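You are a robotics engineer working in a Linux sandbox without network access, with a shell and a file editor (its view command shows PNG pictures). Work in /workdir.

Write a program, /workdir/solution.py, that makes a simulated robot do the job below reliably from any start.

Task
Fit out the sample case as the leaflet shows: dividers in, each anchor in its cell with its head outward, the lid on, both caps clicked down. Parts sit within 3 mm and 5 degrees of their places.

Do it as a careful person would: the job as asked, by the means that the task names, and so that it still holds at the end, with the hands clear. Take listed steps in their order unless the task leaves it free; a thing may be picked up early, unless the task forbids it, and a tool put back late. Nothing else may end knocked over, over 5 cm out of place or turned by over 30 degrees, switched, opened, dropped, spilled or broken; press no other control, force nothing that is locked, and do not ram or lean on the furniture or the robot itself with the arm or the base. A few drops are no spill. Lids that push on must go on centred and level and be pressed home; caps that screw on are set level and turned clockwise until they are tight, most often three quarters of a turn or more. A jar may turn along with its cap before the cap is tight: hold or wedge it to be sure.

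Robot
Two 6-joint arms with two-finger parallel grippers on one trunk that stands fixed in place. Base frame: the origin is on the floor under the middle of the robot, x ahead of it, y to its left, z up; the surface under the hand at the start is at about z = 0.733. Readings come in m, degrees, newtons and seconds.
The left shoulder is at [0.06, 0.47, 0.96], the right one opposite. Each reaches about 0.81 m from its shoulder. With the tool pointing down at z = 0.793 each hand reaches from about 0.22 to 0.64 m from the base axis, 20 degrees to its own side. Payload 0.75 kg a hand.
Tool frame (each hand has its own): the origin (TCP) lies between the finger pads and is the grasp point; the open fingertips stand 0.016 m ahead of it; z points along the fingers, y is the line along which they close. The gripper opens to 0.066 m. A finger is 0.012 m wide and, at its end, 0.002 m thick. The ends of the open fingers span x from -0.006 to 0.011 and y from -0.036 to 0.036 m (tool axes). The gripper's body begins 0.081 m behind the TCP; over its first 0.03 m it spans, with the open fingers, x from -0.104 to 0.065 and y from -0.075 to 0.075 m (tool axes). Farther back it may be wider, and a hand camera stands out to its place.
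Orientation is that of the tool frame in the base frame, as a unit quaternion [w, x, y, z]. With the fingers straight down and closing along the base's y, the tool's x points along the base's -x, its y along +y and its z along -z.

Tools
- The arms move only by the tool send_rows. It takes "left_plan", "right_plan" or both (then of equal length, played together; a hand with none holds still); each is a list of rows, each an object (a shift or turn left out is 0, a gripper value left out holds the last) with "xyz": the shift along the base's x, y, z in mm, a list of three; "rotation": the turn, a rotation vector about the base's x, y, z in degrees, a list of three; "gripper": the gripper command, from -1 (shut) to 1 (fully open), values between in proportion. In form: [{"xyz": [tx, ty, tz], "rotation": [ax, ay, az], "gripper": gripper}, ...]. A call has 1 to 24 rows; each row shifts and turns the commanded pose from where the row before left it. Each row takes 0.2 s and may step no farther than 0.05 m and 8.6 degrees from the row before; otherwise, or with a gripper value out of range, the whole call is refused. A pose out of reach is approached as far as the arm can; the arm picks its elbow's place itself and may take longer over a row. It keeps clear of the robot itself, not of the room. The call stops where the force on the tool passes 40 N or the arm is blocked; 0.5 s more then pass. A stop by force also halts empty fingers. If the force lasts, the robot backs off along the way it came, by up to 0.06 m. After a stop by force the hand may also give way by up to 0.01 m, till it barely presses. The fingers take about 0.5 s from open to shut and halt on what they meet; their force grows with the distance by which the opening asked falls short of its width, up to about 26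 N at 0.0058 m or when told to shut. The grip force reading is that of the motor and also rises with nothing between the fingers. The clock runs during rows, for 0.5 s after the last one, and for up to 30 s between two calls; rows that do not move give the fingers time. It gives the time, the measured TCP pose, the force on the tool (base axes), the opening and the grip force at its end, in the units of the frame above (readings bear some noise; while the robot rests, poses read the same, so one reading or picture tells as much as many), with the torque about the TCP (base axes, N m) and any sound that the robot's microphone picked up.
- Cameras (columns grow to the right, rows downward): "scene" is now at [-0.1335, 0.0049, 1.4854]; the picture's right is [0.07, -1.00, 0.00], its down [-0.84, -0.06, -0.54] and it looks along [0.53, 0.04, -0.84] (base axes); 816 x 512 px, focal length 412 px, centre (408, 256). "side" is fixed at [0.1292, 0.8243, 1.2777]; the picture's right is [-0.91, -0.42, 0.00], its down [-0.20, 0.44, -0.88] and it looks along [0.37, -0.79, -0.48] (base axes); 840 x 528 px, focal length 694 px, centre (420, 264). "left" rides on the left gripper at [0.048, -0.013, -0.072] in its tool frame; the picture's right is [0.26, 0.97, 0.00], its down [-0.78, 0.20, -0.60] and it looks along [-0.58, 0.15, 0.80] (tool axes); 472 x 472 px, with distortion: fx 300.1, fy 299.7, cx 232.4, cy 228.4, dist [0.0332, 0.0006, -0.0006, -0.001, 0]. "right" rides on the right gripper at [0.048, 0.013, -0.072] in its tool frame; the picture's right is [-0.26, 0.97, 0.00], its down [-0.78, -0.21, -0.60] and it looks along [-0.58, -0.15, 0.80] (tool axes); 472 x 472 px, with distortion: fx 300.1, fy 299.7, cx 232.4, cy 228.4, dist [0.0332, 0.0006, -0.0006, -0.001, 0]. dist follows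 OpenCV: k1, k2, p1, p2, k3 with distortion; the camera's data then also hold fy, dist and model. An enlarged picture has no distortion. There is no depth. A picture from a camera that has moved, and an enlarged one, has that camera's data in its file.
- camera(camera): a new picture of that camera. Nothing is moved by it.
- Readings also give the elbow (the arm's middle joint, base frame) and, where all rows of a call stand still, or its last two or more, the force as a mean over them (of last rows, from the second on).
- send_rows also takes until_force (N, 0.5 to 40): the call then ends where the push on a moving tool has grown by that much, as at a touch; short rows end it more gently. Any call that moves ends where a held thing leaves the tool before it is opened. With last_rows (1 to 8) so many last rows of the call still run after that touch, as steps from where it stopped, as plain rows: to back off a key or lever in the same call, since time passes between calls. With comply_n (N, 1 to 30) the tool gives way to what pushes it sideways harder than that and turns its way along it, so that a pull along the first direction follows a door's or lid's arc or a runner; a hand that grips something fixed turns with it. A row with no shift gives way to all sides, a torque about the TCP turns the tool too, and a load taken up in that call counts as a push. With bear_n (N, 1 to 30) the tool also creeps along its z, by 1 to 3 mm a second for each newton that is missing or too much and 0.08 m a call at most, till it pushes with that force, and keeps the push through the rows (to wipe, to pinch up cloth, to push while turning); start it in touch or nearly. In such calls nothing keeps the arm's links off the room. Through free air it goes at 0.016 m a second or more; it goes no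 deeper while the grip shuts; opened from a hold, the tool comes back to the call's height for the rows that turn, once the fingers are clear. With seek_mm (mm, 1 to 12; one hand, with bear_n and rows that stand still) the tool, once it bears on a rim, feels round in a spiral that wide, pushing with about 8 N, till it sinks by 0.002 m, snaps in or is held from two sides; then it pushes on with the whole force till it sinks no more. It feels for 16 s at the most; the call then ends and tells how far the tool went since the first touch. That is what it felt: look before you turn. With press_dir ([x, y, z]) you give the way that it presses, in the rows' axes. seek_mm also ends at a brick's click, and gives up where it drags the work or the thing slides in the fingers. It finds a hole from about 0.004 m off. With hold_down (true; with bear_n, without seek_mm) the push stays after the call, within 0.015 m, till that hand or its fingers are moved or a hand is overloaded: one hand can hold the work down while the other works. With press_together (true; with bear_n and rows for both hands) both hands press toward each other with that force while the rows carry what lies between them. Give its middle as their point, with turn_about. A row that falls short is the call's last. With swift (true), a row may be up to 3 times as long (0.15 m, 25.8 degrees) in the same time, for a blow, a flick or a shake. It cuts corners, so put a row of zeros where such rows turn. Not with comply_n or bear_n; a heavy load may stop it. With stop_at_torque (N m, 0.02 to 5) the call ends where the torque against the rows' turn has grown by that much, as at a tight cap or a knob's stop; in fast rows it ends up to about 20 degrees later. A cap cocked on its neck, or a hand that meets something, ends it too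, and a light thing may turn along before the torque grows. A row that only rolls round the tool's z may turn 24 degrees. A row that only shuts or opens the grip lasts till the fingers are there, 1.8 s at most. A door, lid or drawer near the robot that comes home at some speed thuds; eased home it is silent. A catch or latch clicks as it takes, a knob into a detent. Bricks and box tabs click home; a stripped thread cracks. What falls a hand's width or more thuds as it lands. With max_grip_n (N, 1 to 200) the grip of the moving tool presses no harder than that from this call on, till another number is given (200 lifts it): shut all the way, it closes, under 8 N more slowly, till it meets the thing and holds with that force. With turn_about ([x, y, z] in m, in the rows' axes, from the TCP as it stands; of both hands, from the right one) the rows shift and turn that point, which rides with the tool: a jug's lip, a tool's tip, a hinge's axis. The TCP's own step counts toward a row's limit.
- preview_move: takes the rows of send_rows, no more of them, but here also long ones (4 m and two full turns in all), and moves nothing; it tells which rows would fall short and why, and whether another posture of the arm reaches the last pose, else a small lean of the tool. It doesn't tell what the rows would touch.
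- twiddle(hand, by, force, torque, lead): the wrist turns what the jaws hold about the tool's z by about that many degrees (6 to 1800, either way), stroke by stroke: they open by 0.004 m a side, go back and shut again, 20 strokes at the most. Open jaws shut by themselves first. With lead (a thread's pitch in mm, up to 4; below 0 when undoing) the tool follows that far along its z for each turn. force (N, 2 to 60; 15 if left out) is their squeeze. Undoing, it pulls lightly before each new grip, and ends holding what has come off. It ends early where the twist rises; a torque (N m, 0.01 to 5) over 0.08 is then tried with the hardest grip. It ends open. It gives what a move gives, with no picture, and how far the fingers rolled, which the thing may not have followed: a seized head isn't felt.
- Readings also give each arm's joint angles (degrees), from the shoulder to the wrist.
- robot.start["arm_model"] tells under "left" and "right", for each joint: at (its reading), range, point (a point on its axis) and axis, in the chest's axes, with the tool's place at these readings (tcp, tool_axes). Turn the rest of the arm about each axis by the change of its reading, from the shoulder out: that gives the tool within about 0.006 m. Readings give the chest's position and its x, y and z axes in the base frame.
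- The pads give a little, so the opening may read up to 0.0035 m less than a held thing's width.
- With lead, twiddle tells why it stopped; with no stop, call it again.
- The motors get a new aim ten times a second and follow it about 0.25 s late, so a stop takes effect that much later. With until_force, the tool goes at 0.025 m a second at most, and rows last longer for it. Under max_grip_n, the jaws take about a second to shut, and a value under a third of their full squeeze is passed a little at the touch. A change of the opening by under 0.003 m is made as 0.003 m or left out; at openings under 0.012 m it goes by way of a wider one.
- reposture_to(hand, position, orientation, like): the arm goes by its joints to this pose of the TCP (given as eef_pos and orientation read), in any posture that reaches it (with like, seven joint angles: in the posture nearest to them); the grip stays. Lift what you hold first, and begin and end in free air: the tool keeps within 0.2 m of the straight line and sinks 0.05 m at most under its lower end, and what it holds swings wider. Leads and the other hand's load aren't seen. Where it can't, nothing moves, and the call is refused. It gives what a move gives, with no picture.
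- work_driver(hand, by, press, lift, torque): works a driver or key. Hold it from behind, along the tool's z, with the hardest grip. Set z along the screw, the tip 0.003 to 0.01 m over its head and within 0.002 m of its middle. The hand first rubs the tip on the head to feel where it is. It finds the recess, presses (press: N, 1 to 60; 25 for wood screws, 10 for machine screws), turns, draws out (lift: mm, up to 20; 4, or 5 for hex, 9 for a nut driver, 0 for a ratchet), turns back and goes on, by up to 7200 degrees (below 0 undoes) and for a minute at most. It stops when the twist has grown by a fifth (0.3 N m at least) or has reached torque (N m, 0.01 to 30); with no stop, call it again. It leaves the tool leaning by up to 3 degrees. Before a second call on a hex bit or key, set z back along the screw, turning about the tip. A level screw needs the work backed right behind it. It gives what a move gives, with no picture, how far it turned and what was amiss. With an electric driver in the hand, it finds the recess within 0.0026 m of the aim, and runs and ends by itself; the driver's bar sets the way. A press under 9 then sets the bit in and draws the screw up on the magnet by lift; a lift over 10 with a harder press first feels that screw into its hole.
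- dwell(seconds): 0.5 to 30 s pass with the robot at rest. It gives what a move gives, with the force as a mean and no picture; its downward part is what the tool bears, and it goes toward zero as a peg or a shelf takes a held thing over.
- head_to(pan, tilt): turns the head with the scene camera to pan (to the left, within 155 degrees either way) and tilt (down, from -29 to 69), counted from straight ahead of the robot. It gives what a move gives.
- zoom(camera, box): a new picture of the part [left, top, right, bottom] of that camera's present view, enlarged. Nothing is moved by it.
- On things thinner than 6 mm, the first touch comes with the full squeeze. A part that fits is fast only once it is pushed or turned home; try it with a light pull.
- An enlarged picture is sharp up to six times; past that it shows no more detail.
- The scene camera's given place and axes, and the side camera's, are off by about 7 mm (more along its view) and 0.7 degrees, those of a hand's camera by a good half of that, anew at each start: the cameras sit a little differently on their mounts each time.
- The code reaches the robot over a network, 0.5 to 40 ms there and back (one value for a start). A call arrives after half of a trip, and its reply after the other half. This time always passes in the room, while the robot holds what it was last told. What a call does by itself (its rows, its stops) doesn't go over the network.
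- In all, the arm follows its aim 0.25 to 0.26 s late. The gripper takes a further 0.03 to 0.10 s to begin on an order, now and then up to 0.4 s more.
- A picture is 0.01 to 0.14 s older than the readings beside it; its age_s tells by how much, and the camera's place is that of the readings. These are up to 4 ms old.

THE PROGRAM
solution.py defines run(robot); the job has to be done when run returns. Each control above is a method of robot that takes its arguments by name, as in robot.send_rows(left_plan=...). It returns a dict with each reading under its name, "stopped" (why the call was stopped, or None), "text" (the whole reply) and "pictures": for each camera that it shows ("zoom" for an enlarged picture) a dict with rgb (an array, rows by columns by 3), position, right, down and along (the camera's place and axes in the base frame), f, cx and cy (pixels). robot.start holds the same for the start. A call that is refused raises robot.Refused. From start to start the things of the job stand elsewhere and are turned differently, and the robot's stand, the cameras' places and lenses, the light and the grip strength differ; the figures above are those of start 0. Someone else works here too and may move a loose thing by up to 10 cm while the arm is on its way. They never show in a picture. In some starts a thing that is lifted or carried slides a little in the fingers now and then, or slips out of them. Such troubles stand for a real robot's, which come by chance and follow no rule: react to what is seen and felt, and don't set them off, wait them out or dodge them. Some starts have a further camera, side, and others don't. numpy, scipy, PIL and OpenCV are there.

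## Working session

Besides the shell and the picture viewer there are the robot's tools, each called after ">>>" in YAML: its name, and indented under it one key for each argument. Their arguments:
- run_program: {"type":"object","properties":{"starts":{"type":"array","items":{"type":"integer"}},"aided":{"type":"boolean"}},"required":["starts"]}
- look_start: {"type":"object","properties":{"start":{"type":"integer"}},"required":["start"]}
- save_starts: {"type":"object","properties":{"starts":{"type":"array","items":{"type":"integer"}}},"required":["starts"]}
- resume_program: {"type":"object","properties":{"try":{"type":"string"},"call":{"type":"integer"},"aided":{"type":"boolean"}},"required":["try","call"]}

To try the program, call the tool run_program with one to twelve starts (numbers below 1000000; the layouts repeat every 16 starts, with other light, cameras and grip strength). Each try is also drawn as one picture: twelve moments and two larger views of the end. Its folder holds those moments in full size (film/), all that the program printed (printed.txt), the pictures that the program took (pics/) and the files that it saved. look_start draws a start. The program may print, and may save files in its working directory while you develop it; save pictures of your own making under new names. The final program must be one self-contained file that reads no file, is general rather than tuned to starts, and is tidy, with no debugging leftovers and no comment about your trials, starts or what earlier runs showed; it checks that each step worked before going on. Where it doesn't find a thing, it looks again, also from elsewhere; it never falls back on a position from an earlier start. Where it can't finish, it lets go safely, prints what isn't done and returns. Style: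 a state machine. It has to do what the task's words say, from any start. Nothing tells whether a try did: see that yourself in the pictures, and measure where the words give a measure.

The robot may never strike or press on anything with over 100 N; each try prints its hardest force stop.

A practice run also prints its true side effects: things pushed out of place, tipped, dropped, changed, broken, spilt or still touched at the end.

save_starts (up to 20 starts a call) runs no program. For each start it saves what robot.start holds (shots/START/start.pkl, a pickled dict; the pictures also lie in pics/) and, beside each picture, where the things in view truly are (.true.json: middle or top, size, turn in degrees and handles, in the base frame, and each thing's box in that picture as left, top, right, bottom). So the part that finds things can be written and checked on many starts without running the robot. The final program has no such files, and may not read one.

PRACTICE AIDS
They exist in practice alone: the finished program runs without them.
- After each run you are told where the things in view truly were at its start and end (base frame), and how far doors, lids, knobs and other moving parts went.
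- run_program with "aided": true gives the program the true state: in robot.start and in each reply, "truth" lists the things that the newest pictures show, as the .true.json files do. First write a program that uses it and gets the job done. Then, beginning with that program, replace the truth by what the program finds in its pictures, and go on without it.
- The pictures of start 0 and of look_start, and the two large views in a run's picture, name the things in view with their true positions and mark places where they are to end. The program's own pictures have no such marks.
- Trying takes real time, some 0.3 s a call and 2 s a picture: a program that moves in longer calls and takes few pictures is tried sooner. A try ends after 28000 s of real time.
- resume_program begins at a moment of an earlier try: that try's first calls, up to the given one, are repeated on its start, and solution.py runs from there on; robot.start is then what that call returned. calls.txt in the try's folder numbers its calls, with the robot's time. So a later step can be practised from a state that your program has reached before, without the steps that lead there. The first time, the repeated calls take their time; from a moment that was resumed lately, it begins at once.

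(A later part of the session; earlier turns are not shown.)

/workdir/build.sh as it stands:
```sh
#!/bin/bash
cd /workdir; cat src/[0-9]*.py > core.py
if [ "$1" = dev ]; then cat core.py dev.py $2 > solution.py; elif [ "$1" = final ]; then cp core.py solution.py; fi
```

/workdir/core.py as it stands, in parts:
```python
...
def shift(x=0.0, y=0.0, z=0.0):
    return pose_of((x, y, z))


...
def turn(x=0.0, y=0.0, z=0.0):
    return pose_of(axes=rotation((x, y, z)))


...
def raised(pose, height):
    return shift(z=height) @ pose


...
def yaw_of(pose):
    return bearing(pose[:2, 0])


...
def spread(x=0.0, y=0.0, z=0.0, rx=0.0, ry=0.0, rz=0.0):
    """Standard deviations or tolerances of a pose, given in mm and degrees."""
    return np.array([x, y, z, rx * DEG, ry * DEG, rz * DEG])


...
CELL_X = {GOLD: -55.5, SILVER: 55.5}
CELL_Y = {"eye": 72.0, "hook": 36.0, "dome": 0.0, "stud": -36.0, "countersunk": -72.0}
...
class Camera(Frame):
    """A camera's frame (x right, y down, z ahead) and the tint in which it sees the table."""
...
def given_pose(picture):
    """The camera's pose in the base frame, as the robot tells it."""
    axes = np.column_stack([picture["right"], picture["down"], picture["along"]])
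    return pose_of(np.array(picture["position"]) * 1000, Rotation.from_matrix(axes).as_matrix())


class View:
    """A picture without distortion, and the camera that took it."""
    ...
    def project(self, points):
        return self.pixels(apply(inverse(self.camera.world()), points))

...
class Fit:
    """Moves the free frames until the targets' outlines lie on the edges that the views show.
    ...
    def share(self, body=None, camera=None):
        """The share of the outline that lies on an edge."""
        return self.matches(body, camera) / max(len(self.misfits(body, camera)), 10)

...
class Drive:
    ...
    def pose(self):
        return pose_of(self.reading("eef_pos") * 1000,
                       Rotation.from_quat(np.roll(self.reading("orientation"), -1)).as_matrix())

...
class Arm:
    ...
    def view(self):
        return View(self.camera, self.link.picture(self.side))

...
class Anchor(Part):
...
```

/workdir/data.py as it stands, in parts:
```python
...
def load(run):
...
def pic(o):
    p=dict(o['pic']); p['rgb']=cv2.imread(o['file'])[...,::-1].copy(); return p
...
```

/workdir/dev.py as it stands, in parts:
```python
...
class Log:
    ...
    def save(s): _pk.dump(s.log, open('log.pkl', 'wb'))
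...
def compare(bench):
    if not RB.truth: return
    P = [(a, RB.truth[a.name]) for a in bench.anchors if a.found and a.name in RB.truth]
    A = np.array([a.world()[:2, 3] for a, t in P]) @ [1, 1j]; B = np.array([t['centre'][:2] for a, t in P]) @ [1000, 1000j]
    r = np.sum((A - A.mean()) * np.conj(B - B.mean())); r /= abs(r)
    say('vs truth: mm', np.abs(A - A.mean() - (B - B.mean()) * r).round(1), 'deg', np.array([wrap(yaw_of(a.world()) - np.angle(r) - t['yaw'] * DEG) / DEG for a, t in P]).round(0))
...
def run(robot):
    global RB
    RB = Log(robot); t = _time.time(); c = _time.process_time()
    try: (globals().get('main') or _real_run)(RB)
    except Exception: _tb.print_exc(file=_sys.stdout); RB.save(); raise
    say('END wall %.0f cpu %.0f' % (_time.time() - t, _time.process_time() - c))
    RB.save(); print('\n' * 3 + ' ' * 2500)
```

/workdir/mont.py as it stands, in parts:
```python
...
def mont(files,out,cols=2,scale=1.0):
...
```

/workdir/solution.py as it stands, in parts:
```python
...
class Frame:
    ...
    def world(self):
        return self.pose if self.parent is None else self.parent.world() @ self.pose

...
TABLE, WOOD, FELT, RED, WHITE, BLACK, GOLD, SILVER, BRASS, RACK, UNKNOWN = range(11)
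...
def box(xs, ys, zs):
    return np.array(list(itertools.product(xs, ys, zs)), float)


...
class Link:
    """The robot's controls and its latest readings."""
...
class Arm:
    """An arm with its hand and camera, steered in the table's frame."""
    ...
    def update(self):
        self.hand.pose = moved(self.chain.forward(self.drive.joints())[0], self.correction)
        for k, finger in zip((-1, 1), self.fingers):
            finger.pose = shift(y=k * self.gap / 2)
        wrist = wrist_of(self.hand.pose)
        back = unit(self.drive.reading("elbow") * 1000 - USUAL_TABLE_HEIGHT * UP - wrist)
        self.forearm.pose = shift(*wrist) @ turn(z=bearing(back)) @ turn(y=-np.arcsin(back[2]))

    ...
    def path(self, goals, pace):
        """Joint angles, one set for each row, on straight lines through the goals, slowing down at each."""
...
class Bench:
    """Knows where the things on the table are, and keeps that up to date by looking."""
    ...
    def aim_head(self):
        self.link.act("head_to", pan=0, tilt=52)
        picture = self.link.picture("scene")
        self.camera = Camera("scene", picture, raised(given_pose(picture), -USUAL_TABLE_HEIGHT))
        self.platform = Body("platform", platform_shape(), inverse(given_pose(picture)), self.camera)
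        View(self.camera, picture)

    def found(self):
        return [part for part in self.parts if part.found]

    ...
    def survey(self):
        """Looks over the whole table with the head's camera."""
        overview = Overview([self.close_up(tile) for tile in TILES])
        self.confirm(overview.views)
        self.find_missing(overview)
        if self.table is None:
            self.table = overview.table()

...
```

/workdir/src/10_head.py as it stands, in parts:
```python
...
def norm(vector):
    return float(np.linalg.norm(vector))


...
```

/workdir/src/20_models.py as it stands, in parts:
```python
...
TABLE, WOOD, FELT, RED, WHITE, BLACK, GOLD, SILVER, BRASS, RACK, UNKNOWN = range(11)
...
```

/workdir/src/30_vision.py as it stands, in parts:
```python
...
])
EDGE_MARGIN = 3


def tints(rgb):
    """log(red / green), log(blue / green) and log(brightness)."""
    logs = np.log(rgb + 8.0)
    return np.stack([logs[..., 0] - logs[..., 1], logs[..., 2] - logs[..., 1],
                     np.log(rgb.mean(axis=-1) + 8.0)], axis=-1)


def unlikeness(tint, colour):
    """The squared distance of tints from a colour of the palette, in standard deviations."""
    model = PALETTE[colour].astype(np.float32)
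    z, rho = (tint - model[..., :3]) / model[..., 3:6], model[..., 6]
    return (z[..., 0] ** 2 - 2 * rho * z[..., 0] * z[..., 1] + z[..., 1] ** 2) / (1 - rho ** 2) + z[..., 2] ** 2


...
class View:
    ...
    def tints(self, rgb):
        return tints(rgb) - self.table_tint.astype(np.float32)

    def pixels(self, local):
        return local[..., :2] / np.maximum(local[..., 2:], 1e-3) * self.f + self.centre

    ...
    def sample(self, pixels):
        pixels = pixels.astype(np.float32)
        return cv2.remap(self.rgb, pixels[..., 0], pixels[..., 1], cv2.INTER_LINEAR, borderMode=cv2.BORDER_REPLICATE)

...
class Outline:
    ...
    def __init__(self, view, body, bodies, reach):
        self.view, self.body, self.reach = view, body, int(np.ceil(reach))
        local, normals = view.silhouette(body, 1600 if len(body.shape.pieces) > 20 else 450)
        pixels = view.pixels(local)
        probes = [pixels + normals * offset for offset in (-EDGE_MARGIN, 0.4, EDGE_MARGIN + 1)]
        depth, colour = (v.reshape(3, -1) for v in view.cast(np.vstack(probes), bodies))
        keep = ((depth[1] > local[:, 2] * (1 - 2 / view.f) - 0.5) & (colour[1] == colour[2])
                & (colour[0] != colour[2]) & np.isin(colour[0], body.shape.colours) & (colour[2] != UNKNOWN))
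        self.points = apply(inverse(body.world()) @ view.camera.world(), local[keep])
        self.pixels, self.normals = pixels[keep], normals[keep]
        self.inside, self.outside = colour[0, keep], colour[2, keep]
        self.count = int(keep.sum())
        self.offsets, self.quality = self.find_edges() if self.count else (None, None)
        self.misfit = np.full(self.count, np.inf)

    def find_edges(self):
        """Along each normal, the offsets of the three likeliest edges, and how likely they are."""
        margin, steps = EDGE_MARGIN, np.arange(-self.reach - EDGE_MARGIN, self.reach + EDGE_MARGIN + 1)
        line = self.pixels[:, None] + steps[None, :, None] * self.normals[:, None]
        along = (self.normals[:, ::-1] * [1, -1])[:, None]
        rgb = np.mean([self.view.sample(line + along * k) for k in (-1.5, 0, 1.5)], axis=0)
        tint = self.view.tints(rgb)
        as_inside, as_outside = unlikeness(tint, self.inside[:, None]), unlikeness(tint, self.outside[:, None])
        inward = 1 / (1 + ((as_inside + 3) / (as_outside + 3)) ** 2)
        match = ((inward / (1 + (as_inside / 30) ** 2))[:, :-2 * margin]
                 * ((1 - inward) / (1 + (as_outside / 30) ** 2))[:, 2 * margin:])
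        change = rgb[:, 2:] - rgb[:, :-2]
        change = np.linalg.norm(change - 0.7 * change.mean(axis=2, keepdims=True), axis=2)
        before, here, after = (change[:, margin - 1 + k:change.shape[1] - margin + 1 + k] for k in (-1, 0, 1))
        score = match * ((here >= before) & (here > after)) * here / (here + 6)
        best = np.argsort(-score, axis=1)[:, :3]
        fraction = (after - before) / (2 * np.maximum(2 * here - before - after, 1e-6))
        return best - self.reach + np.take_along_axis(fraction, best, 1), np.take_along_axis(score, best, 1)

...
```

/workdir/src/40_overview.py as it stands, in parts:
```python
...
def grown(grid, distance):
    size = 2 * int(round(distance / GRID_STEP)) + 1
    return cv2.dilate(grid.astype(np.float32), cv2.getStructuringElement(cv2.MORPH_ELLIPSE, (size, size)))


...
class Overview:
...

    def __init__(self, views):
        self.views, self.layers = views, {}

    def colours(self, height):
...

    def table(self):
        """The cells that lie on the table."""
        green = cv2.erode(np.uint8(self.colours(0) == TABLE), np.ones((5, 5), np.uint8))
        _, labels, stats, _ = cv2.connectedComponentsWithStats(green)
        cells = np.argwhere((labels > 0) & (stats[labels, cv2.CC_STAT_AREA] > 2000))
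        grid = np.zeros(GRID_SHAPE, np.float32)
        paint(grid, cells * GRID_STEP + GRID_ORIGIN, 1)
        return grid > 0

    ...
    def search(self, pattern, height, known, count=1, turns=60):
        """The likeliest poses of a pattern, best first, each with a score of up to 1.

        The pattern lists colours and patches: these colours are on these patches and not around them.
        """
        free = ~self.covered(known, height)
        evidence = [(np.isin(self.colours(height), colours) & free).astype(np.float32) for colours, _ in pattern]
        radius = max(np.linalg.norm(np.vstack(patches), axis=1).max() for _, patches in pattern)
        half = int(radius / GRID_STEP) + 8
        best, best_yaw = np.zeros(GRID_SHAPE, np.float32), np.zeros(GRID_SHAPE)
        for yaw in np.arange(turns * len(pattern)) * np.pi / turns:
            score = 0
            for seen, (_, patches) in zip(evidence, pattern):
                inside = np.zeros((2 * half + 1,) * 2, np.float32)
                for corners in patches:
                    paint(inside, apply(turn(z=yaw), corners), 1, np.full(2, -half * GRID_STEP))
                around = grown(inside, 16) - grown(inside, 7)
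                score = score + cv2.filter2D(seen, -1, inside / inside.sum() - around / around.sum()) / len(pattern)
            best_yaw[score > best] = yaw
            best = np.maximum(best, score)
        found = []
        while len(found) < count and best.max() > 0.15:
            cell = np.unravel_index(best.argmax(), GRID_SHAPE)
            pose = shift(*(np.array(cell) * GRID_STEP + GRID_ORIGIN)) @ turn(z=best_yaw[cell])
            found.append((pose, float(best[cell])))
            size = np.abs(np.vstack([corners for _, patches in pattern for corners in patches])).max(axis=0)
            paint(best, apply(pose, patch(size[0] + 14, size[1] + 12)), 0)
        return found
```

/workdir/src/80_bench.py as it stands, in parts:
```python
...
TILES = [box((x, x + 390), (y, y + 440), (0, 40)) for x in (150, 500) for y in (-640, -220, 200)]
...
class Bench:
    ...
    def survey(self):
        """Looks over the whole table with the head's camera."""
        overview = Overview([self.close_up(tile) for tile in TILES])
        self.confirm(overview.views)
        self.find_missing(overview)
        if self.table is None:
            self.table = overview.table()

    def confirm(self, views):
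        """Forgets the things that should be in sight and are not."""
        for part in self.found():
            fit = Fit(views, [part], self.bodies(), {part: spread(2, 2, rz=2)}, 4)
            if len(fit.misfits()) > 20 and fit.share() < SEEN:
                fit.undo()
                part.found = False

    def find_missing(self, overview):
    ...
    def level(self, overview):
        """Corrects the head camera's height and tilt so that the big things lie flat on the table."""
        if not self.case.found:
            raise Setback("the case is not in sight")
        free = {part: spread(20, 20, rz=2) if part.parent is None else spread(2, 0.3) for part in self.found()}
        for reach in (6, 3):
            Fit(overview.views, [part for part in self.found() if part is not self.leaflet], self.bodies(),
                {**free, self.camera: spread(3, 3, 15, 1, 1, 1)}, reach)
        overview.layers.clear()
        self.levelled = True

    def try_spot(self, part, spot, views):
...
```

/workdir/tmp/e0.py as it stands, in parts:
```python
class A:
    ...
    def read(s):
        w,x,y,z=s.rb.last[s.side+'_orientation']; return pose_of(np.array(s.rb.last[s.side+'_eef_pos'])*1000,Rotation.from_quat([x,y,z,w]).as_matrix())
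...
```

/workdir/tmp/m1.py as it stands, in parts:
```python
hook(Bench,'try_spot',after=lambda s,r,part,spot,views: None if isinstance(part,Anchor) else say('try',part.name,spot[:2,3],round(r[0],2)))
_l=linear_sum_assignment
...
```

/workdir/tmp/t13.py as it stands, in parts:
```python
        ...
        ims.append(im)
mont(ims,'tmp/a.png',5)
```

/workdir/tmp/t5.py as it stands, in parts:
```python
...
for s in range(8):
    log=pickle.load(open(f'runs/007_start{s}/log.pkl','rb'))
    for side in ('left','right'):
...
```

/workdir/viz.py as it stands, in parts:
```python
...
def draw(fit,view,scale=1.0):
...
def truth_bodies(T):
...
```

>>> run_program:
  starts: [3,9,10,15]
  aided: true

```text
start 3: the program crashed; ended at 9 s after 12 calls; force stops 0; side effects: none; picture: runs/010_start3/film.png
truly, at the start (base frame, m): wooden sample case middle [0.529, -0.036, 0.762], turned -91.0 degrees; red cross divider middle [0.327, -0.387, 0.76], turned -67.0 degrees; white long divider middle [0.351, -0.377, 0.76], turned -67.0 degrees; white long divider middle [0.375, -0.366, 0.76], turned -67.0 degrees; white long divider middle [0.399, -0.356, 0.76], turned -67.0 degrees; white long divider middle [0.423, -0.346, 0.76], turned -67.0 degrees; gold countersunk anchor middle [0.501, 0.344, 0.746], turned 91.0 degrees; gold stud anchor middle [0.378, 0.142, 0.747], turned 68.0 degrees; gold dome anchor middle [0.646, 0.213, 0.747], turned -100.0 degrees; gold hook anchor middle [0.442, 0.227, 0.748], turned 95.0 degrees; gold eye anchor middle [0.323, 0.352, 0.748], turned 92.0 degrees; silver countersunk anchor middle [0.374, 0.327, 0.746], turned -79.0 degrees; silver stud anchor middle [0.59, 0.207, 0.747], turned 94.0 degrees; silver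 dome anchor middle [0.297, 0.166, 0.747], turned -90.0 degrees; silver hook anchor middle [0.529, 0.227, 0.748], turned -76.0 degrees; silver eye anchor middle [0.433, 0.346, 0.748], turned 102.0 degrees
truly, at the end (base frame, m): wooden sample case middle [0.529, -0.036, 0.762], turned -91.0 degrees; red cross divider middle [0.327, -0.387, 0.76], turned -67.0 degrees; white long divider middle [0.351, -0.377, 0.76], turned -67.0 degrees; white long divider middle [0.375, -0.366, 0.76], turned -67.0 degrees; white long divider middle [0.399, -0.356, 0.76], turned -67.0 degrees; white long divider middle [0.423, -0.346, 0.76], turned -67.0 degrees; gold countersunk anchor middle [0.501, 0.344, 0.746], turned 91.0 degrees; gold stud anchor middle [0.378, 0.142, 0.747], turned 68.0 degrees; gold dome anchor middle [0.646, 0.213, 0.747], turned -100.0 degrees; gold hook anchor middle [0.442, 0.227, 0.748], turned 95.0 degrees; gold eye anchor middle [0.323, 0.352, 0.748], turned 92.0 degrees; silver countersunk anchor middle [0.374, 0.327, 0.746], turned -79.0 degrees; silver stud anchor middle [0.59, 0.207, 0.747], turned 94.0 degrees; silver dome anchor middle [0.297, 0.166, 0.747], turned -90.0 degrees; silver hook anchor middle [0.529, 0.227, 0.748], turned -76.0 degrees; silver eye anchor middle [0.433, 0.346, 0.748], turned 102.0 degrees
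^^^^^^^^^^^
  File "solution.py", line 356, in unlikeness
    model = PALETTE[colour].astype(np.float32)
            ~~~~~~~^^^^^^^^
IndexError: index 10 is out of bounds for axis 0 with size 10
Traceback (most recent call last):
  File "solution.py", line 1287, in run
    try: (globals().get('main') or _real_run)(RB)
         ~~~~~~~~~~~~~~~~~~~~~~~~~~~~~~~~~~~~^^^^
  File "solution.py", line 1298, in main
    b=Bench(link,arms); b.aim_head(); b.survey(); compare(b); say('missing',[p.name for p in b.parts if not p.found], 'table', -b.platform.world()[2,3], RB.truth['wooden sample case']['foot_top_z'])
                                      ~~~~~~~~^^
  File "solution.py", line 1118, in survey
    self.find_missing(overview)
    ~~~~~~~~~~~~~~~~~^^^^^^^^^^
  File "solution.py", line 1133, in find_missing
    self.find(part, overview)
    ~~~~~~~~~^^^^^^^^^^^^^^^^
  File "solution.py", line 1174, in find
    share, part.pose = self.try_spot(part, spot, overview.views)
                       ~~~~~~~~~~~~~^^^^^^^^^^^^^^^^^^^^^^^^^^^^
  File "solution.py", line 1273, in f
    r = real(self, *a, **k)
  File "solution.py", line 1162, in try_spot
    fits = [Fit(views, targets, self.bodies() + targets, free, reach) for reach in (12, 4)]
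            ~~~^^^^^^^^^^^^^^^^^^^^^^^^^^^^^^^^^^^^^^^^^^^^^^^^^^^^^^
  File "solution.py", line 553, in __init__
    self.outlines = [outline for outline in outlines if outline.count >= 4]
                                            ^^^^^^^^
  File "solution.py", line 551, in <genexpr>
    outlines = (Outline(view, body, bodies, self.in_pixels(distance, view, body))
                ~~~~~~~^^^^^^^^^^^^^^^^^^^^^^^^^^^^^^^^^^^^^^^^^^^^^^^^^^^^^^^^^^
  File "solution.py", line 482, in __init__
    self.offsets, self.quality = self.find_edges() if self.count else (None, None)
                                 ~~~~~~~~~~~~~~~^^
  File "solution.py", line 492, in find_edges
    as_inside, as_outside = unlikeness(tint, self.inside[:, None]), unlikeness(tint, self.outside[:, None])
                            ~~~~~~~~~~^^^^^^^^^^^^^^^^^^^^^^^^^^^^
  File "solution.py", line 356, in unlikeness
    model = PALETTE[colour].astype(np.float32)
            ~~~~~~~^^^^^^^^
IndexError: index 10 is out of bounds for axis 0 with size 10

start 9: the program crashed; ended at 10 s after 12 calls; force stops 0; side effects: none; picture: runs/010_start9/film.png
truly, at the start (base frame, m): wooden sample case middle [0.464, 0.019, 0.748], turned -87.0 degrees; red cross divider middle [0.295, -0.313, 0.747], turned -91.0 degrees; white long divider middle [0.321, -0.313, 0.747], turned -91.0 degrees; white long divider middle [0.347, -0.314, 0.747], turned -91.0 degrees; white long divider middle [0.373, -0.314, 0.747], turned -91.0 degrees; white long divider middle [0.399, -0.314, 0.747], turned -91.0 degrees; gold countersunk anchor middle [0.588, 0.348, 0.733], turned 99.0 degrees; gold stud anchor middle [0.342, 0.225, 0.733], turned 96.0 degrees; gold dome anchor middle [0.655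, 0.364, 0.733], turned -95.0 degrees; gold hook anchor middle [0.416, 0.243, 0.734], turned 97.0 degrees; gold eye anchor middle [0.339, 0.366, 0.734], turned 91.0 degrees; silver countersunk anchor middle [0.229, 0.305, 0.733], turned -90.0 degrees; silver stud anchor middle [0.6, 0.221, 0.733], turned 114.0 degrees; silver dome anchor middle [0.291, 0.202, 0.733], turned -81.0 degrees; silver hook anchor middle [0.472, 0.228, 0.734], turned -85.0 degrees; silver eye anchor middle [0.518, 0.294, 0.734], turned 97.0 degrees
truly, at the end (base frame, m): wooden sample case middle [0.464, 0.019, 0.748], turned -87.0 degrees; red cross divider middle [0.295, -0.313, 0.747], turned -91.0 degrees; white long divider middle [0.321, -0.313, 0.747], turned -91.0 degrees; white long divider middle [0.347, -0.314, 0.747], turned -91.0 degrees; white long divider middle [0.373, -0.314, 0.747], turned -91.0 degrees; white long divider middle [0.399, -0.314, 0.747], turned -91.0 degrees; gold countersunk anchor middle [0.588, 0.348, 0.733], turned 99.0 degrees; gold stud anchor middle [0.342, 0.225, 0.733], turned 96.0 degrees; gold dome anchor middle [0.655, 0.364, 0.733], turned -95.0 degrees; gold hook anchor middle [0.416, 0.243, 0.734], turned 97.0 degrees; gold eye anchor middle [0.339, 0.366, 0.734], turned 91.0 degrees; silver countersunk anchor middle [0.229, 0.305, 0.733], turned -90.0 degrees; silver stud anchor middle [0.6, 0.221, 0.733], turned 114.0 degrees; silver dome anchor middle [0.291, 0.202, 0.733], turned -81.0 degrees; silver hook anchor middle [0.472, 0.228, 0.734], turned -85.0 degrees; silver eye anchor middle [0.518, 0.294, 0.734], turned 97.0 degrees
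^^^^^^^^^^^
  File "solution.py", line 356, in unlikeness
    model = PALETTE[colour].astype(np.float32)
            ~~~~~~~^^^^^^^^
IndexError: index 10 is out of bounds for axis 0 with size 10
Traceback (most recent call last):
  File "solution.py", line 1287, in run
    try: (globals().get('main') or _real_run)(RB)
         ~~~~~~~~~~~~~~~~~~~~~~~~~~~~~~~~~~~~^^^^
  File "solution.py", line 1298, in main
    b=Bench(link,arms); b.aim_head(); b.survey(); compare(b); say('missing',[p.name for p in b.parts if not p.found], 'table', -b.platform.world()[2,3], RB.truth['wooden sample case']['foot_top_z'])
                                      ~~~~~~~~^^
  File "solution.py", line 1118, in survey
    self.find_missing(overview)
    ~~~~~~~~~~~~~~~~~^^^^^^^^^^
  File "solution.py", line 1133, in find_missing
    self.find(part, overview)
    ~~~~~~~~~^^^^^^^^^^^^^^^^
  File "solution.py", line 1174, in find
    share, part.pose = self.try_spot(part, spot, overview.views)
                       ~~~~~~~~~~~~~^^^^^^^^^^^^^^^^^^^^^^^^^^^^
  File "solution.py", line 1273, in f
    r = real(self, *a, **k)
  File "solution.py", line 1162, in try_spot
    fits = [Fit(views, targets, self.bodies() + targets, free, reach) for reach in (12, 4)]
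            ~~~^^^^^^^^^^^^^^^^^^^^^^^^^^^^^^^^^^^^^^^^^^^^^^^^^^^^^^
  File "solution.py", line 553, in __init__
    self.outlines = [outline for outline in outlines if outline.count >= 4]
                                            ^^^^^^^^
  File "solution.py", line 551, in <genexpr>
    outlines = (Outline(view, body, bodies, self.in_pixels(distance, view, body))
                ~~~~~~~^^^^^^^^^^^^^^^^^^^^^^^^^^^^^^^^^^^^^^^^^^^^^^^^^^^^^^^^^^
  File "solution.py", line 482, in __init__
    self.offsets, self.quality = self.find_edges() if self.count else (None, None)
                                 ~~~~~~~~~~~~~~~^^
  File "solution.py", line 492, in find_edges
    as_inside, as_outside = unlikeness(tint, self.inside[:, None]), unlikeness(tint, self.outside[:, None])
                            ~~~~~~~~~~^^^^^^^^^^^^^^^^^^^^^^^^^^^^
  File "solution.py", line 356, in unlikeness
    model = PALETTE[colour].astype(np.float32)
            ~~~~~~~^^^^^^^^
IndexError: index 10 is out of bounds for axis 0 with size 10

start 10: the program crashed; ended at 10 s after 12 calls; force stops 0; side effects: none; picture: runs/010_start10/film.png
truly, at the start (base frame, m): wooden sample case middle [0.477, 0.011, 0.751], turned -97.0 degrees; red cross divider middle [0.252, -0.318, 0.749], turned -84.0 degrees; white long divider middle [0.278, -0.315, 0.749], turned -84.0 degrees; white long divider middle [0.304, -0.312, 0.749], turned -84.0 degrees; white long divider middle [0.329, -0.309, 0.749], turned -84.0 degrees; white long divider middle [0.355, -0.307, 0.749], turned -84.0 degrees; gold countersunk anchor middle [0.552, 0.37, 0.735], turned 97.0 degrees; gold stud anchor middle [0.297, 0.148, 0.736], turned 72.0 degrees; gold dome anchor middle [0.696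, 0.27, 0.736], turned -76.0 degrees; gold hook anchor middle [0.47, 0.243, 0.737], turned 97.0 degrees; gold eye anchor middle [0.345, 0.419, 0.737], turned 80.0 degrees; silver countersunk anchor middle [0.444, 0.4, 0.735], turned -86.0 degrees; silver stud anchor middle [0.614, 0.208, 0.736], turned 62.0 degrees; silver dome anchor middle [0.332, 0.269, 0.736], turned -99.0 degrees; silver hook anchor middle [0.55, 0.207, 0.737], turned -98.0 degrees; silver eye anchor middle [0.494, 0.37, 0.737], turned 83.0 degrees
truly, at the end (base frame, m): wooden sample case middle [0.477, 0.011, 0.751], turned -97.0 degrees; red cross divider middle [0.252, -0.318, 0.749], turned -84.0 degrees; white long divider middle [0.278, -0.315, 0.749], turned -84.0 degrees; white long divider middle [0.304, -0.312, 0.749], turned -84.0 degrees; white long divider middle [0.329, -0.309, 0.749], turned -84.0 degrees; white long divider middle [0.355, -0.307, 0.749], turned -84.0 degrees; gold countersunk anchor middle [0.552, 0.37, 0.735], turned 97.0 degrees; gold stud anchor middle [0.297, 0.148, 0.736], turned 72.0 degrees; gold dome anchor middle [0.696, 0.27, 0.736], turned -76.0 degrees; gold hook anchor middle [0.47, 0.243, 0.737], turned 97.0 degrees; gold eye anchor middle [0.345, 0.419, 0.737], turned 80.0 degrees; silver countersunk anchor middle [0.444, 0.4, 0.735], turned -86.0 degrees; silver stud anchor middle [0.614, 0.208, 0.736], turned 62.0 degrees; silver dome anchor middle [0.332, 0.269, 0.736], turned -99.0 degrees; silver hook anchor middle [0.55, 0.207, 0.737], turned -98.0 degrees; silver eye anchor middle [0.494, 0.37, 0.737], turned 83.0 degrees
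^^^^^^^^^^^
  File "solution.py", line 356, in unlikeness
    model = PALETTE[colour].astype(np.float32)
            ~~~~~~~^^^^^^^^
IndexError: index 10 is out of bounds for axis 0 with size 10
Traceback (most recent call last):
  File "solution.py", line 1287, in run
    try: (globals().get('main') or _real_run)(RB)
         ~~~~~~~~~~~~~~~~~~~~~~~~~~~~~~~~~~~~^^^^
  File "solution.py", line 1298, in main
    b=Bench(link,arms); b.aim_head(); b.survey(); compare(b); say('missing',[p.name for p in b.parts if not p.found], 'table', -b.platform.world()[2,3], RB.truth['wooden sample case']['foot_top_z'])
                                      ~~~~~~~~^^
  File "solution.py", line 1118, in survey
    self.find_missing(overview)
    ~~~~~~~~~~~~~~~~~^^^^^^^^^^
  File "solution.py", line 1133, in find_missing
    self.find(part, overview)
    ~~~~~~~~~^^^^^^^^^^^^^^^^
  File "solution.py", line 1174, in find
    share, part.pose = self.try_spot(part, spot, overview.views)
                       ~~~~~~~~~~~~~^^^^^^^^^^^^^^^^^^^^^^^^^^^^
  File "solution.py", line 1273, in f
    r = real(self, *a, **k)
  File "solution.py", line 1162, in try_spot
    fits = [Fit(views, targets, self.bodies() + targets, free, reach) for reach in (12, 4)]
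            ~~~^^^^^^^^^^^^^^^^^^^^^^^^^^^^^^^^^^^^^^^^^^^^^^^^^^^^^^
  File "solution.py", line 553, in __init__
    self.outlines = [outline for outline in outlines if outline.count >= 4]
                                            ^^^^^^^^
  File "solution.py", line 551, in <genexpr>
    outlines = (Outline(view, body, bodies, self.in_pixels(distance, view, body))
                ~~~~~~~^^^^^^^^^^^^^^^^^^^^^^^^^^^^^^^^^^^^^^^^^^^^^^^^^^^^^^^^^^
  File "solution.py", line 482, in __init__
    self.offsets, self.quality = self.find_edges() if self.count else (None, None)
                                 ~~~~~~~~~~~~~~~^^
  File "solution.py", line 492, in find_edges
    as_inside, as_outside = unlikeness(tint, self.inside[:, None]), unlikeness(tint, self.outside[:, None])
                            ~~~~~~~~~~^^^^^^^^^^^^^^^^^^^^^^^^^^^^
  File "solution.py", line 356, in unlikeness
    model = PALETTE[colour].astype(np.float32)
            ~~~~~~~^^^^^^^^
IndexError: index 10 is out of bounds for axis 0 with size 10

start 15: the program crashed; ended at 10 s after 12 calls; force stops 0; side effects: none; picture: runs/010_start15/film.png
truly, at the start (base frame, m): wooden sample case middle [0.478, 0.074, 0.763], turned 5.0 degrees; red cross divider middle [0.339, -0.258, 0.761], turned -55.0 degrees; white long divider middle [0.36, -0.243, 0.761], turned -55.0 degrees; white long divider middle [0.382, -0.228, 0.761], turned -55.0 degrees; white long divider middle [0.403, -0.213, 0.761], turned -55.0 degrees; white long divider middle [0.424, -0.198, 0.761], turned -55.0 degrees; gold countersunk anchor middle [0.48, 0.434, 0.747], turned 88.0 degrees; gold stud anchor middle [0.378, 0.315, 0.748], turned 102.0 degrees; gold dome anchor middle [0.639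, 0.352, 0.748], turned -107.0 degrees; gold hook anchor middle [0.44, 0.252, 0.749], turned 94.0 degrees; gold eye anchor middle [0.254, 0.412, 0.749], turned 94.0 degrees; silver countersunk anchor middle [0.363, 0.441, 0.747], turned -96.0 degrees; silver stud anchor middle [0.56, 0.26, 0.748], turned 93.0 degrees; silver dome anchor middle [0.316, 0.293, 0.748], turned -72.0 degrees; silver hook anchor middle [0.487, 0.264, 0.749], turned -84.0 degrees; silver eye anchor middle [0.426, 0.439, 0.749], turned 99.0 degrees
truly, at the end (base frame, m): wooden sample case middle [0.478, 0.074, 0.763], turned 5.0 degrees; red cross divider middle [0.339, -0.258, 0.761], turned -55.0 degrees; white long divider middle [0.36, -0.243, 0.761], turned -55.0 degrees; white long divider middle [0.382, -0.228, 0.761], turned -55.0 degrees; white long divider middle [0.403, -0.213, 0.761], turned -55.0 degrees; white long divider middle [0.424, -0.198, 0.761], turned -55.0 degrees; gold countersunk anchor middle [0.48, 0.434, 0.747], turned 88.0 degrees; gold stud anchor middle [0.378, 0.315, 0.748], turned 102.0 degrees; gold dome anchor middle [0.639, 0.352, 0.748], turned -107.0 degrees; gold hook anchor middle [0.44, 0.252, 0.749], turned 94.0 degrees; gold eye anchor middle [0.254, 0.412, 0.749], turned 94.0 degrees; silver countersunk anchor middle [0.363, 0.441, 0.747], turned -96.0 degrees; silver stud anchor middle [0.56, 0.26, 0.748], turned 93.0 degrees; silver dome anchor middle [0.316, 0.293, 0.748], turned -72.0 degrees; silver hook anchor middle [0.487, 0.264, 0.749], turned -84.0 degrees; silver eye anchor middle [0.426, 0.439, 0.749], turned 99.0 degrees
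^^^^^^^^^^^
  File "solution.py", line 356, in unlikeness
    model = PALETTE[colour].astype(np.float32)
            ~~~~~~~^^^^^^^^
IndexError: index 10 is out of bounds for axis 0 with size 10
Traceback (most recent call last):
  File "solution.py", line 1287, in run
    try: (globals().get('main') or _real_run)(RB)
         ~~~~~~~~~~~~~~~~~~~~~~~~~~~~~~~~~~~~^^^^
  File "solution.py", line 1298, in main
    b=Bench(link,arms); b.aim_head(); b.survey(); compare(b); say('missing',[p.name for p in b.parts if not p.found], 'table', -b.platform.world()[2,3], RB.truth['wooden sample case']['foot_top_z'])
                                      ~~~~~~~~^^
  File "solution.py", line 1118, in survey
    self.find_missing(overview)
    ~~~~~~~~~~~~~~~~~^^^^^^^^^^
  File "solution.py", line 1133, in find_missing
    self.find(part, overview)
    ~~~~~~~~~^^^^^^^^^^^^^^^^
  File "solution.py", line 1174, in find
    share, part.pose = self.try_spot(part, spot, overview.views)
                       ~~~~~~~~~~~~~^^^^^^^^^^^^^^^^^^^^^^^^^^^^
  File "solution.py", line 1273, in f
    r = real(self, *a, **k)
  File "solution.py", line 1162, in try_spot
    fits = [Fit(views, targets, self.bodies() + targets, free, reach) for reach in (12, 4)]
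            ~~~^^^^^^^^^^^^^^^^^^^^^^^^^^^^^^^^^^^^^^^^^^^^^^^^^^^^^^
  File "solution.py", line 553, in __init__
    self.outlines = [outline for outline in outlines if outline.count >= 4]
                                            ^^^^^^^^
  File "solution.py", line 551, in <genexpr>
    outlines = (Outline(view, body, bodies, self.in_pixels(distance, view, body))
                ~~~~~~~^^^^^^^^^^^^^^^^^^^^^^^^^^^^^^^^^^^^^^^^^^^^^^^^^^^^^^^^^^
  File "solution.py", line 482, in __init__
    self.offsets, self.quality = self.find_edges() if self.count else (None, None)
                                 ~~~~~~~~~~~~~~~^^
  File "solution.py", line 492, in find_edges
    as_inside, as_outside = unlikeness(tint, self.inside[:, None]), unlikeness(tint, self.outside[:, None])
                            ~~~~~~~~~~^^^^^^^^^^^^^^^^^^^^^^^^^^^^
  File "solution.py", line 356, in unlikeness
    model = PALETTE[colour].astype(np.float32)
            ~~~~~~~^^^^^^^^
IndexError: index 10 is out of bounds for axis 0 with size 10
```

```bash
cd /workdir && python3 - <<'E'
p='src/30_vision.py'; s=open(p).read()
s=s.replace("& (colour[0] != colour[2]) & np.isin(colour[0], body.shape.colours) & (colour[2] != UNKNOWN))","& (colour[0] != colour[2]) & np.isin(colour[0], body.shape.colours) & np.all(colour != UNKNOWN, axis=0))")
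open(p,'w').write(s)
p='dev.py'; s=open(p).read()
s=s.replace("_tb.print_exc(file=_sys.stdout); RB.save(); raise","print('CRASH'); _tb.print_exc(file=_sys.stdout)")
open(p,'w').write(s)
E
cat > stills.py <<'E'
"""fake robot that serves scene zooms out of the stored datasets (runs 007/008)"""
import data, cv2, numpy as np
class Stills:
    class Refused(Exception): pass
    def __init__(s,n):
        log,P=data.load(f'runs/00{7+n//8}_start{n}'); s.start=dict(log[0][2]); s.last=P[0]['last']; s.truth=P[0]['truth']
        s.start.update({k:v for k,v in s.last.items() if k!='pictures'})
        for c,p in s.start['pictures'].items(): p['rgb']=np.zeros((512,816,3) if c=='scene' else (472,472,3),np.uint8)
        s.P=[data.pic(o) for o in P if o['cam']=='scene' and o['last'] is s.last]; s.P.sort(key=lambda p:p['f'])
    def head_to(s,**k): return s.last
    def zoom(s,camera,box):
        if camera!='scene': return dict(pictures={'zoom':s.start['pictures'][camera]},text='')
        F=s.P[0]; k=816/(box[2]-box[0]); o=dict(F,f=F['f']*k,cx=(F['cx']-box[0])*k,cy=(F['cy']-box[1])*k); im=np.zeros((512,816,3),np.uint8)
        for p in s.P:
            r=o['f']/p['f']; cv2.warpAffine(p['rgb'],np.array([[r,0,o['cx']-.5-r*(p['cx']-.5)],[0,r,o['cy']-.5-r*(p['cy']-.5)]]),(816,512),im,cv2.INTER_LINEAR,cv2.BORDER_TRANSPARENT)
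        o['rgb']=im; return dict(pictures={'zoom':o},truth=s.truth,text='')
E
cat > tmp/t16.py <<'E'
import sys,io,contextlib,pickle,time; sys.path.insert(0,'.')
import solution as S; from solution import *; from stills import Stills; from multiprocessing import Pool
def job(n):
    f=io.StringIO()
    with contextlib.redirect_stdout(f):
        S.RB=rb=Log(Stills(n)); link=Link(rb); arms=[Arm(link,s) for s in ('left','right')]; t=time.time()
        b=Bench(link,arms); b.aim_head(); b.survey(); print('==',n,'%.0fs'%(time.time()-t),'missing',[p.name for p in b.parts if not p.found],'table %.0f'%-b.platform.world()[2,3],rb.truth['wooden sample case']['foot_top_z'][0]); compare(b)
    return f.getvalue(),({p.name:p.world() for p in b.found()},b.table,b.camera.pose)
R=Pool(2).map(job,eval(sys.argv[1]))
for r in R: print(r[0],end='')
if len(R)==16: pickle.dump([r[1] for r in R],open('tmp/layouts.pkl','wb'))
E
./build.sh dev tmp/m1.py; export OMP_NUM_THREADS=1; python3 tmp/t16.py "[0,5]"
```

```text
  10    8 try case [497.5 -75. ] 0.95
  10    8 try rack [ 347.5 -355. ] 0.96
  10    8 try lid [ 637.5 -460. ] 0.84
  10    8 try leaflet [792.5 602.5] 0.62
[[0.6  0.6  0.61 0.69 1.  ]
 [0.6  0.6  0.99 0.79 0.67]
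 [0.6  0.6  0.8  0.95 0.72]
 [0.94 0.88 0.6  0.64 0.6 ]
 [0.6  0.6  0.6  0.6  0.6 ]
 [0.84 0.92 0.68 0.63 0.63]]
[[0.6  0.6  0.78 0.93 0.8 ]
 [0.6  0.6  0.6  0.6  0.6 ]
 [0.6  0.6  0.75 0.64 0.6 ]
 [0.6  0.6  0.6  0.6  0.6 ]
 [0.6  0.61 0.6  0.6  0.6 ]
 [0.68 0.62 0.6  0.6  0.6 ]]
  22    8 try first cap [332.5 -42.5] 1.0
  22    8 try second cap [630.  25.] 1.0
== 0 9s missing ['silver countersunk anchor'] table 741 0.733
  22    8 vs truth: mm [0.3 0.7 0.7 0.7 0.1 0.3 0.2 0.6 0.2] deg [-0. -0.  0.  0. -0. -0.  1. -0.  0.]
  10    8 try case [497.5  -2.5] 0.96
  10    8 try rack [ 360.  -307.5] 0.96
  10    8 try lid [ 552.5 -320. ] 0.75
  10    8 try leaflet [690.  95.] 0.8
[[0.6  0.6  0.97 0.74 0.68]
 [0.6  0.6  0.78 0.96 0.68]
 [0.6  0.6  0.64 0.67 0.93]
 [0.87 0.94 0.6  0.6  0.6 ]
 [0.95 0.91 0.62 0.65 0.6 ]
 [0.6  0.6  0.6  0.6  0.6 ]]
[[0.6  0.6  0.6  0.6  0.6 ]
 [0.6  0.6  0.89 0.7  0.63]
 [0.6  0.6  0.6  0.6  0.6 ]
 [0.6  0.63 0.6  0.6  0.6 ]
 [0.6  0.6  0.76 0.91 0.76]
 [0.69 0.61 0.6  0.6  0.6 ]]
  22    8 try first cap [295.   37.5] 1.0
  22    8 try second cap [300. 145.] 1.0
== 5 10s missing ['silver countersunk anchor'] table 725 0.728
  22    8 vs truth: mm [0.3 0.9 0.2 0.3 0.6 0.6 0.3 0.4 0.4] deg [-0. -0.  0. -1. -0. -0.  0.  0.  0.]
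```

```bash
cd /workdir && cat > tmp/t17.py <<'E'
import sys,pickle,os; sys.path.insert(0,'.')
from core import *; import data, viz; from mont import mont; from multiprocessing import Pool
np.set_printoptions(precision=2,suppress=True,linewidth=200)
A={(m,h):Anchor(m,h) for m in CELL_X for h in CELL_Y}
def job(s):
    log,P=data.load(f'runs/007_start{s}'); B,z0=viz.truth_bodies(P[0]['truth'])
    full=data.pic(P[0]); cam=Camera('scene',full,raised(given_pose(full),-z0)); V=[View(cam,data.pic(o)) for o in P if o['tag']=='tile']
    Fit(V,B,B,{cam:spread(7,7,12,1,1,1)},20); ims=[]; out=[]
    for (m,h),a in A.items():
        b=[b for b in B if b.name==a.name][0]; v=View(cam,data.pic([o for o in P if o['tag']==a.name][0])); row=[]
        for h2 in CELL_Y:
            for lie in A[m,h2].lies:
                c=A[m,h2]; c.pose=shift(*b.pose[:2,3]+[2,-3])@turn(z=yaw_of(b.pose)+.05)@lie
                for r in (12,4): f=Fit([v],[c],[c],{c:spread(8,8,rz=6)},r)
                row.append(f.share())
                if h2==h and lie is c.lies[0]:
                    p=v.project(c.pose[:3,3]); k=1.15*2470/v.f; im=viz.draw(f,v,k); ims.append(cv2.getRectSubPix(im,(310,120),tuple(p*k)))
        r=np.array(row); i=2*list(CELL_Y).index(h); out.append((r[i],r[i]-np.delete(r,i).max()))
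    return ims,np.array(out)
R=Pool(2).map(job,range(8)); mont([i for r in R for i in (r[0][5:] if len(sys.argv)<2 else r[0][:5])],'tmp/a.png',5)
O=np.array([r[1] for r in R]); print(O[...,0]); print(O[...,1]); print(O.mean((0,1)),O.min((0,1)))
E
export OMP_NUM_THREADS=1; python3 tmp/t17.py
```

```text
[[0.95 0.92 1.   0.93 1.   0.68 0.62 0.78 0.86 0.47]
 [0.96 0.91 0.97 0.88 1.   0.7  0.66 0.83 0.9  0.46]
 [0.98 0.97 0.97 0.91 0.97 0.76 0.78 0.86 0.93 0.47]
 [0.97 0.92 0.98 0.96 1.   0.8  0.81 0.82 0.94 0.51]
 [0.92 0.89 0.97 0.92 0.99 0.74 0.87 0.89 0.96 0.55]
 [0.97 0.92 0.96 0.97 0.96 0.68 0.65 0.89 0.91 0.47]
 [0.97 0.87 0.98 0.98 0.98 0.82 0.83 0.67 0.88 0.56]
 [0.96 0.89 0.98 0.94 1.   0.71 0.78 0.84 0.85 0.63]]
[[ 0.06  0.08  0.23  0.1   0.32  0.04  0.09  0.11  0.1   0.06]
 [ 0.05  0.08  0.23  0.07  0.27  0.05  0.06  0.15  0.1   0.03]
 [ 0.07  0.09  0.21  0.15  0.23  0.09  0.09  0.15  0.15  0.05]
 [ 0.07  0.08  0.24  0.17  0.29  0.07  0.08  0.17  0.16  0.05]
 [ 0.07  0.09  0.16  0.1   0.26  0.07  0.1   0.15  0.2   0.04]
 [ 0.06  0.08  0.21  0.18  0.23  0.07  0.03  0.21  0.14  0.07]
 [ 0.07  0.09  0.23  0.16  0.26  0.06  0.06  0.18  0.1  -0.01]
 [ 0.06  0.08  0.25  0.17  0.34  0.05  0.07  0.13  0.13  0.09]]
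[0.85 0.13] [ 0.46 -0.01]
```

View /workdir/tmp/a.png

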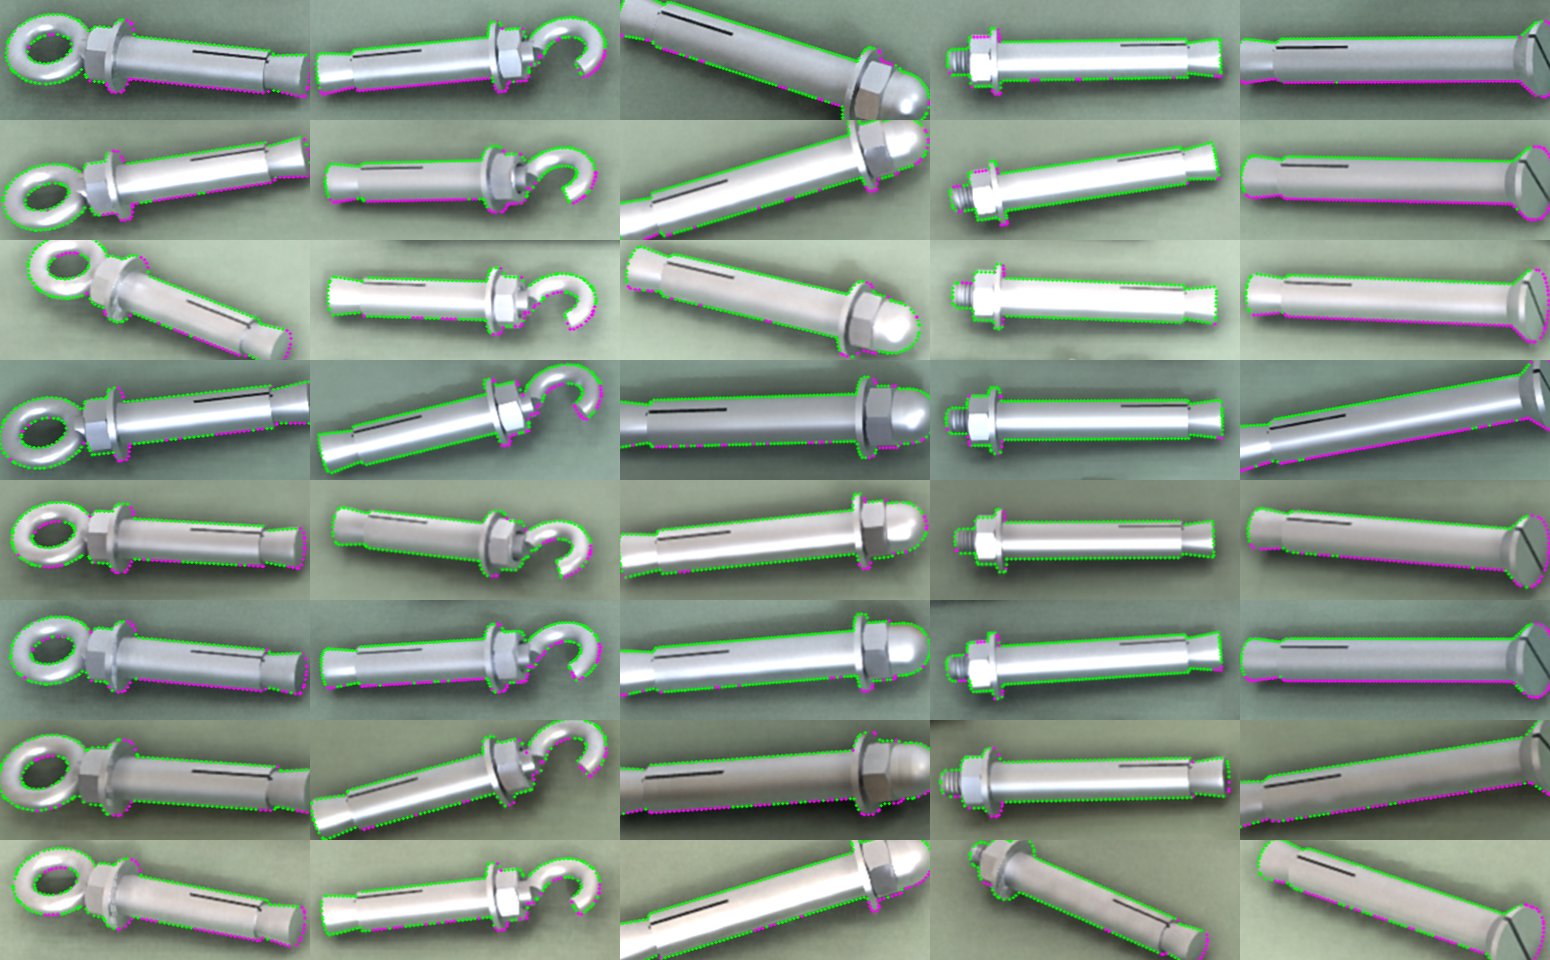

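```bash
cd /workdir && python3 - <<'E'
p='src/30_vision.py'; s=open(p).read()
old=s[s.index("        margin, steps = EDGE_MARGIN"):s.index("        change = np.linalg.norm(change")]
new='''        margin, depth = EDGE_MARGIN, MIRROR_DEPTH if SILVER in self.body.shape.colours else 0
        steps = np.arange(-self.reach - margin - depth, self.reach + margin + 1)
        line = self.pixels[:, None] + steps[None, :, None] * self.normals[:, None]
        along = (self.normals[:, ::-1] * [1, -1])[:, None]
        rgb = np.mean([self.view.sample(line + along * k) for k in (-1.5, 0, 1.5)], axis=0)
        tint = self.view.tints(rgb)
        as_inside, as_outside = unlikeness(tint, self.inside[:, None]), unlikeness(tint, self.outside[:, None])
        inward = 1 / (1 + ((as_inside + 3) / (as_outside + 3)) ** 2)
        within, without = inward / (1 + (as_inside / 30) ** 2), (1 - inward) / (1 + (as_outside / 30) ** 2)
        match = (np.max([within[:, k:k + 2 * self.reach + 1] for k in range(depth + 1)], axis=0)
                 * without[:, depth + 2 * margin:])
        change = rgb[:, depth + 2:] - rgb[:, depth:-2]
'''
s=s.replace(old,new).replace("EDGE_MARGIN = 3\n","EDGE_MARGIN = 3  # pixels from an edge at which the colours of its sides are read\nMIRROR_DEPTH = 6  # pixels along its outline in which silver may mirror the table\n")
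open(p,'w').write(s)
E
./build.sh; export OMP_NUM_THREADS=1; python3 tmp/t17.py | cut -c27-
```

```text
 0.9  0.9  0.93 0.92 0.86]
 0.92 0.9  0.96 0.94 0.84]
 0.91 0.89 0.96 0.93 0.85]
 0.92 0.86 0.94 0.98 0.89]
 0.9  0.87 0.95 0.96 0.84]
 0.88 0.86 0.98 0.93 0.85]
 0.92 0.87 0.99 0.94 0.86]
 0.89 0.91 0.98 0.9  0.82]]
 0.04 0.13 0.15 0.11 0.07]
 0.06 0.09 0.19 0.13 0.07]
 0.06 0.11 0.16 0.12 0.07]
 0.06 0.1  0.15 0.14 0.09]
 0.05 0.09 0.14 0.15 0.06]
 0.05 0.05 0.2  0.13 0.13]
 0.05 0.06 0.21 0.12 0.1 ]
 0.03 0.1  0.2  0.06 0.08]]
```

```bash
cd /workdir && python3 - <<'E'
p='src/40_overview.py'; s=open(p).read()
s=s.replace('''    def __init__(self, views):
        self.views, self.layers = views, {}
''','''    def __init__(self, views, table=None):
        self.views, self.layers = views, {}
        self.table = self.find_table() if table is None else table
''').replace("def table(self)","def find_table(self)")
s=s.replace("        found = []\n        while len","        found, best = [], best * grown(self.table, 20)\n        while len")
open(p,'w').write(s)
p='src/80_bench.py'; s=open(p).read()
s=s.replace('''for tile in TILES])
        self.confirm(overview.views)
        self.find_missing(overview)
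        if self.table is None:
            self.table = overview.table()
''','''for tile in TILES], self.table)
        self.confirm(overview.views)
        self.find_missing(overview)
''').replace('''        overview.layers.clear()
        self.levelled = True
''','''        overview.layers.clear()
        self.table, self.levelled = overview.find_table(), True
''')
open(p,'w').write(s)
E
sed -i '/^def linear_sum/d;/^_l=/d' tmp/m1.py; sed -i "s/None if isinstance(part,Anchor) else/None if isinstance(part,Anchor) or r[0]>.72 else/" tmp/m1.py
./build.sh dev tmp/m1.py; export OMP_NUM_THREADS=1; python3 tmp/t16.py "range(16)"
```

```text
multiprocessing.pool.RemoteTraceback: 
"""
Traceback (most recent call last):
  File "/workdir/tmp/t16.py", line 7, in job
    b=Bench(link,arms); b.aim_head(); b.survey(); print('==',n,'%.0fs'%(time.time()-t),'missing',[p.name for p in b.parts if not p.found],'table %.0f'%-b.platform.world()[2,3],rb.truth['wooden sample case']['foot_top_z'][0]); compare(b)
                                      ~~~~~~~~^^
  File "/workdir/solution.py", line 1122, in survey
    self.find_missing(overview)
    ~~~~~~~~~~~~~~~~~^^^^^^^^^^
  File "/workdir/solution.py", line 1137, in find_missing
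    self.level(overview)
    ~~~~~~~~~~^^^^^^^^^^
  File "/workdir/solution.py", line 1147, in level
    raise Setback("the case is not in sight")
solution.Setback: the case is not in sight
"""

The above exception was the direct cause of the following exception:

Traceback (most recent call last):
  File "/workdir/tmp/t16.py", line 9, in <module>
    R=Pool(2).map(job,eval(sys.argv[1]))
solution.Setback: the case is not in sight
```

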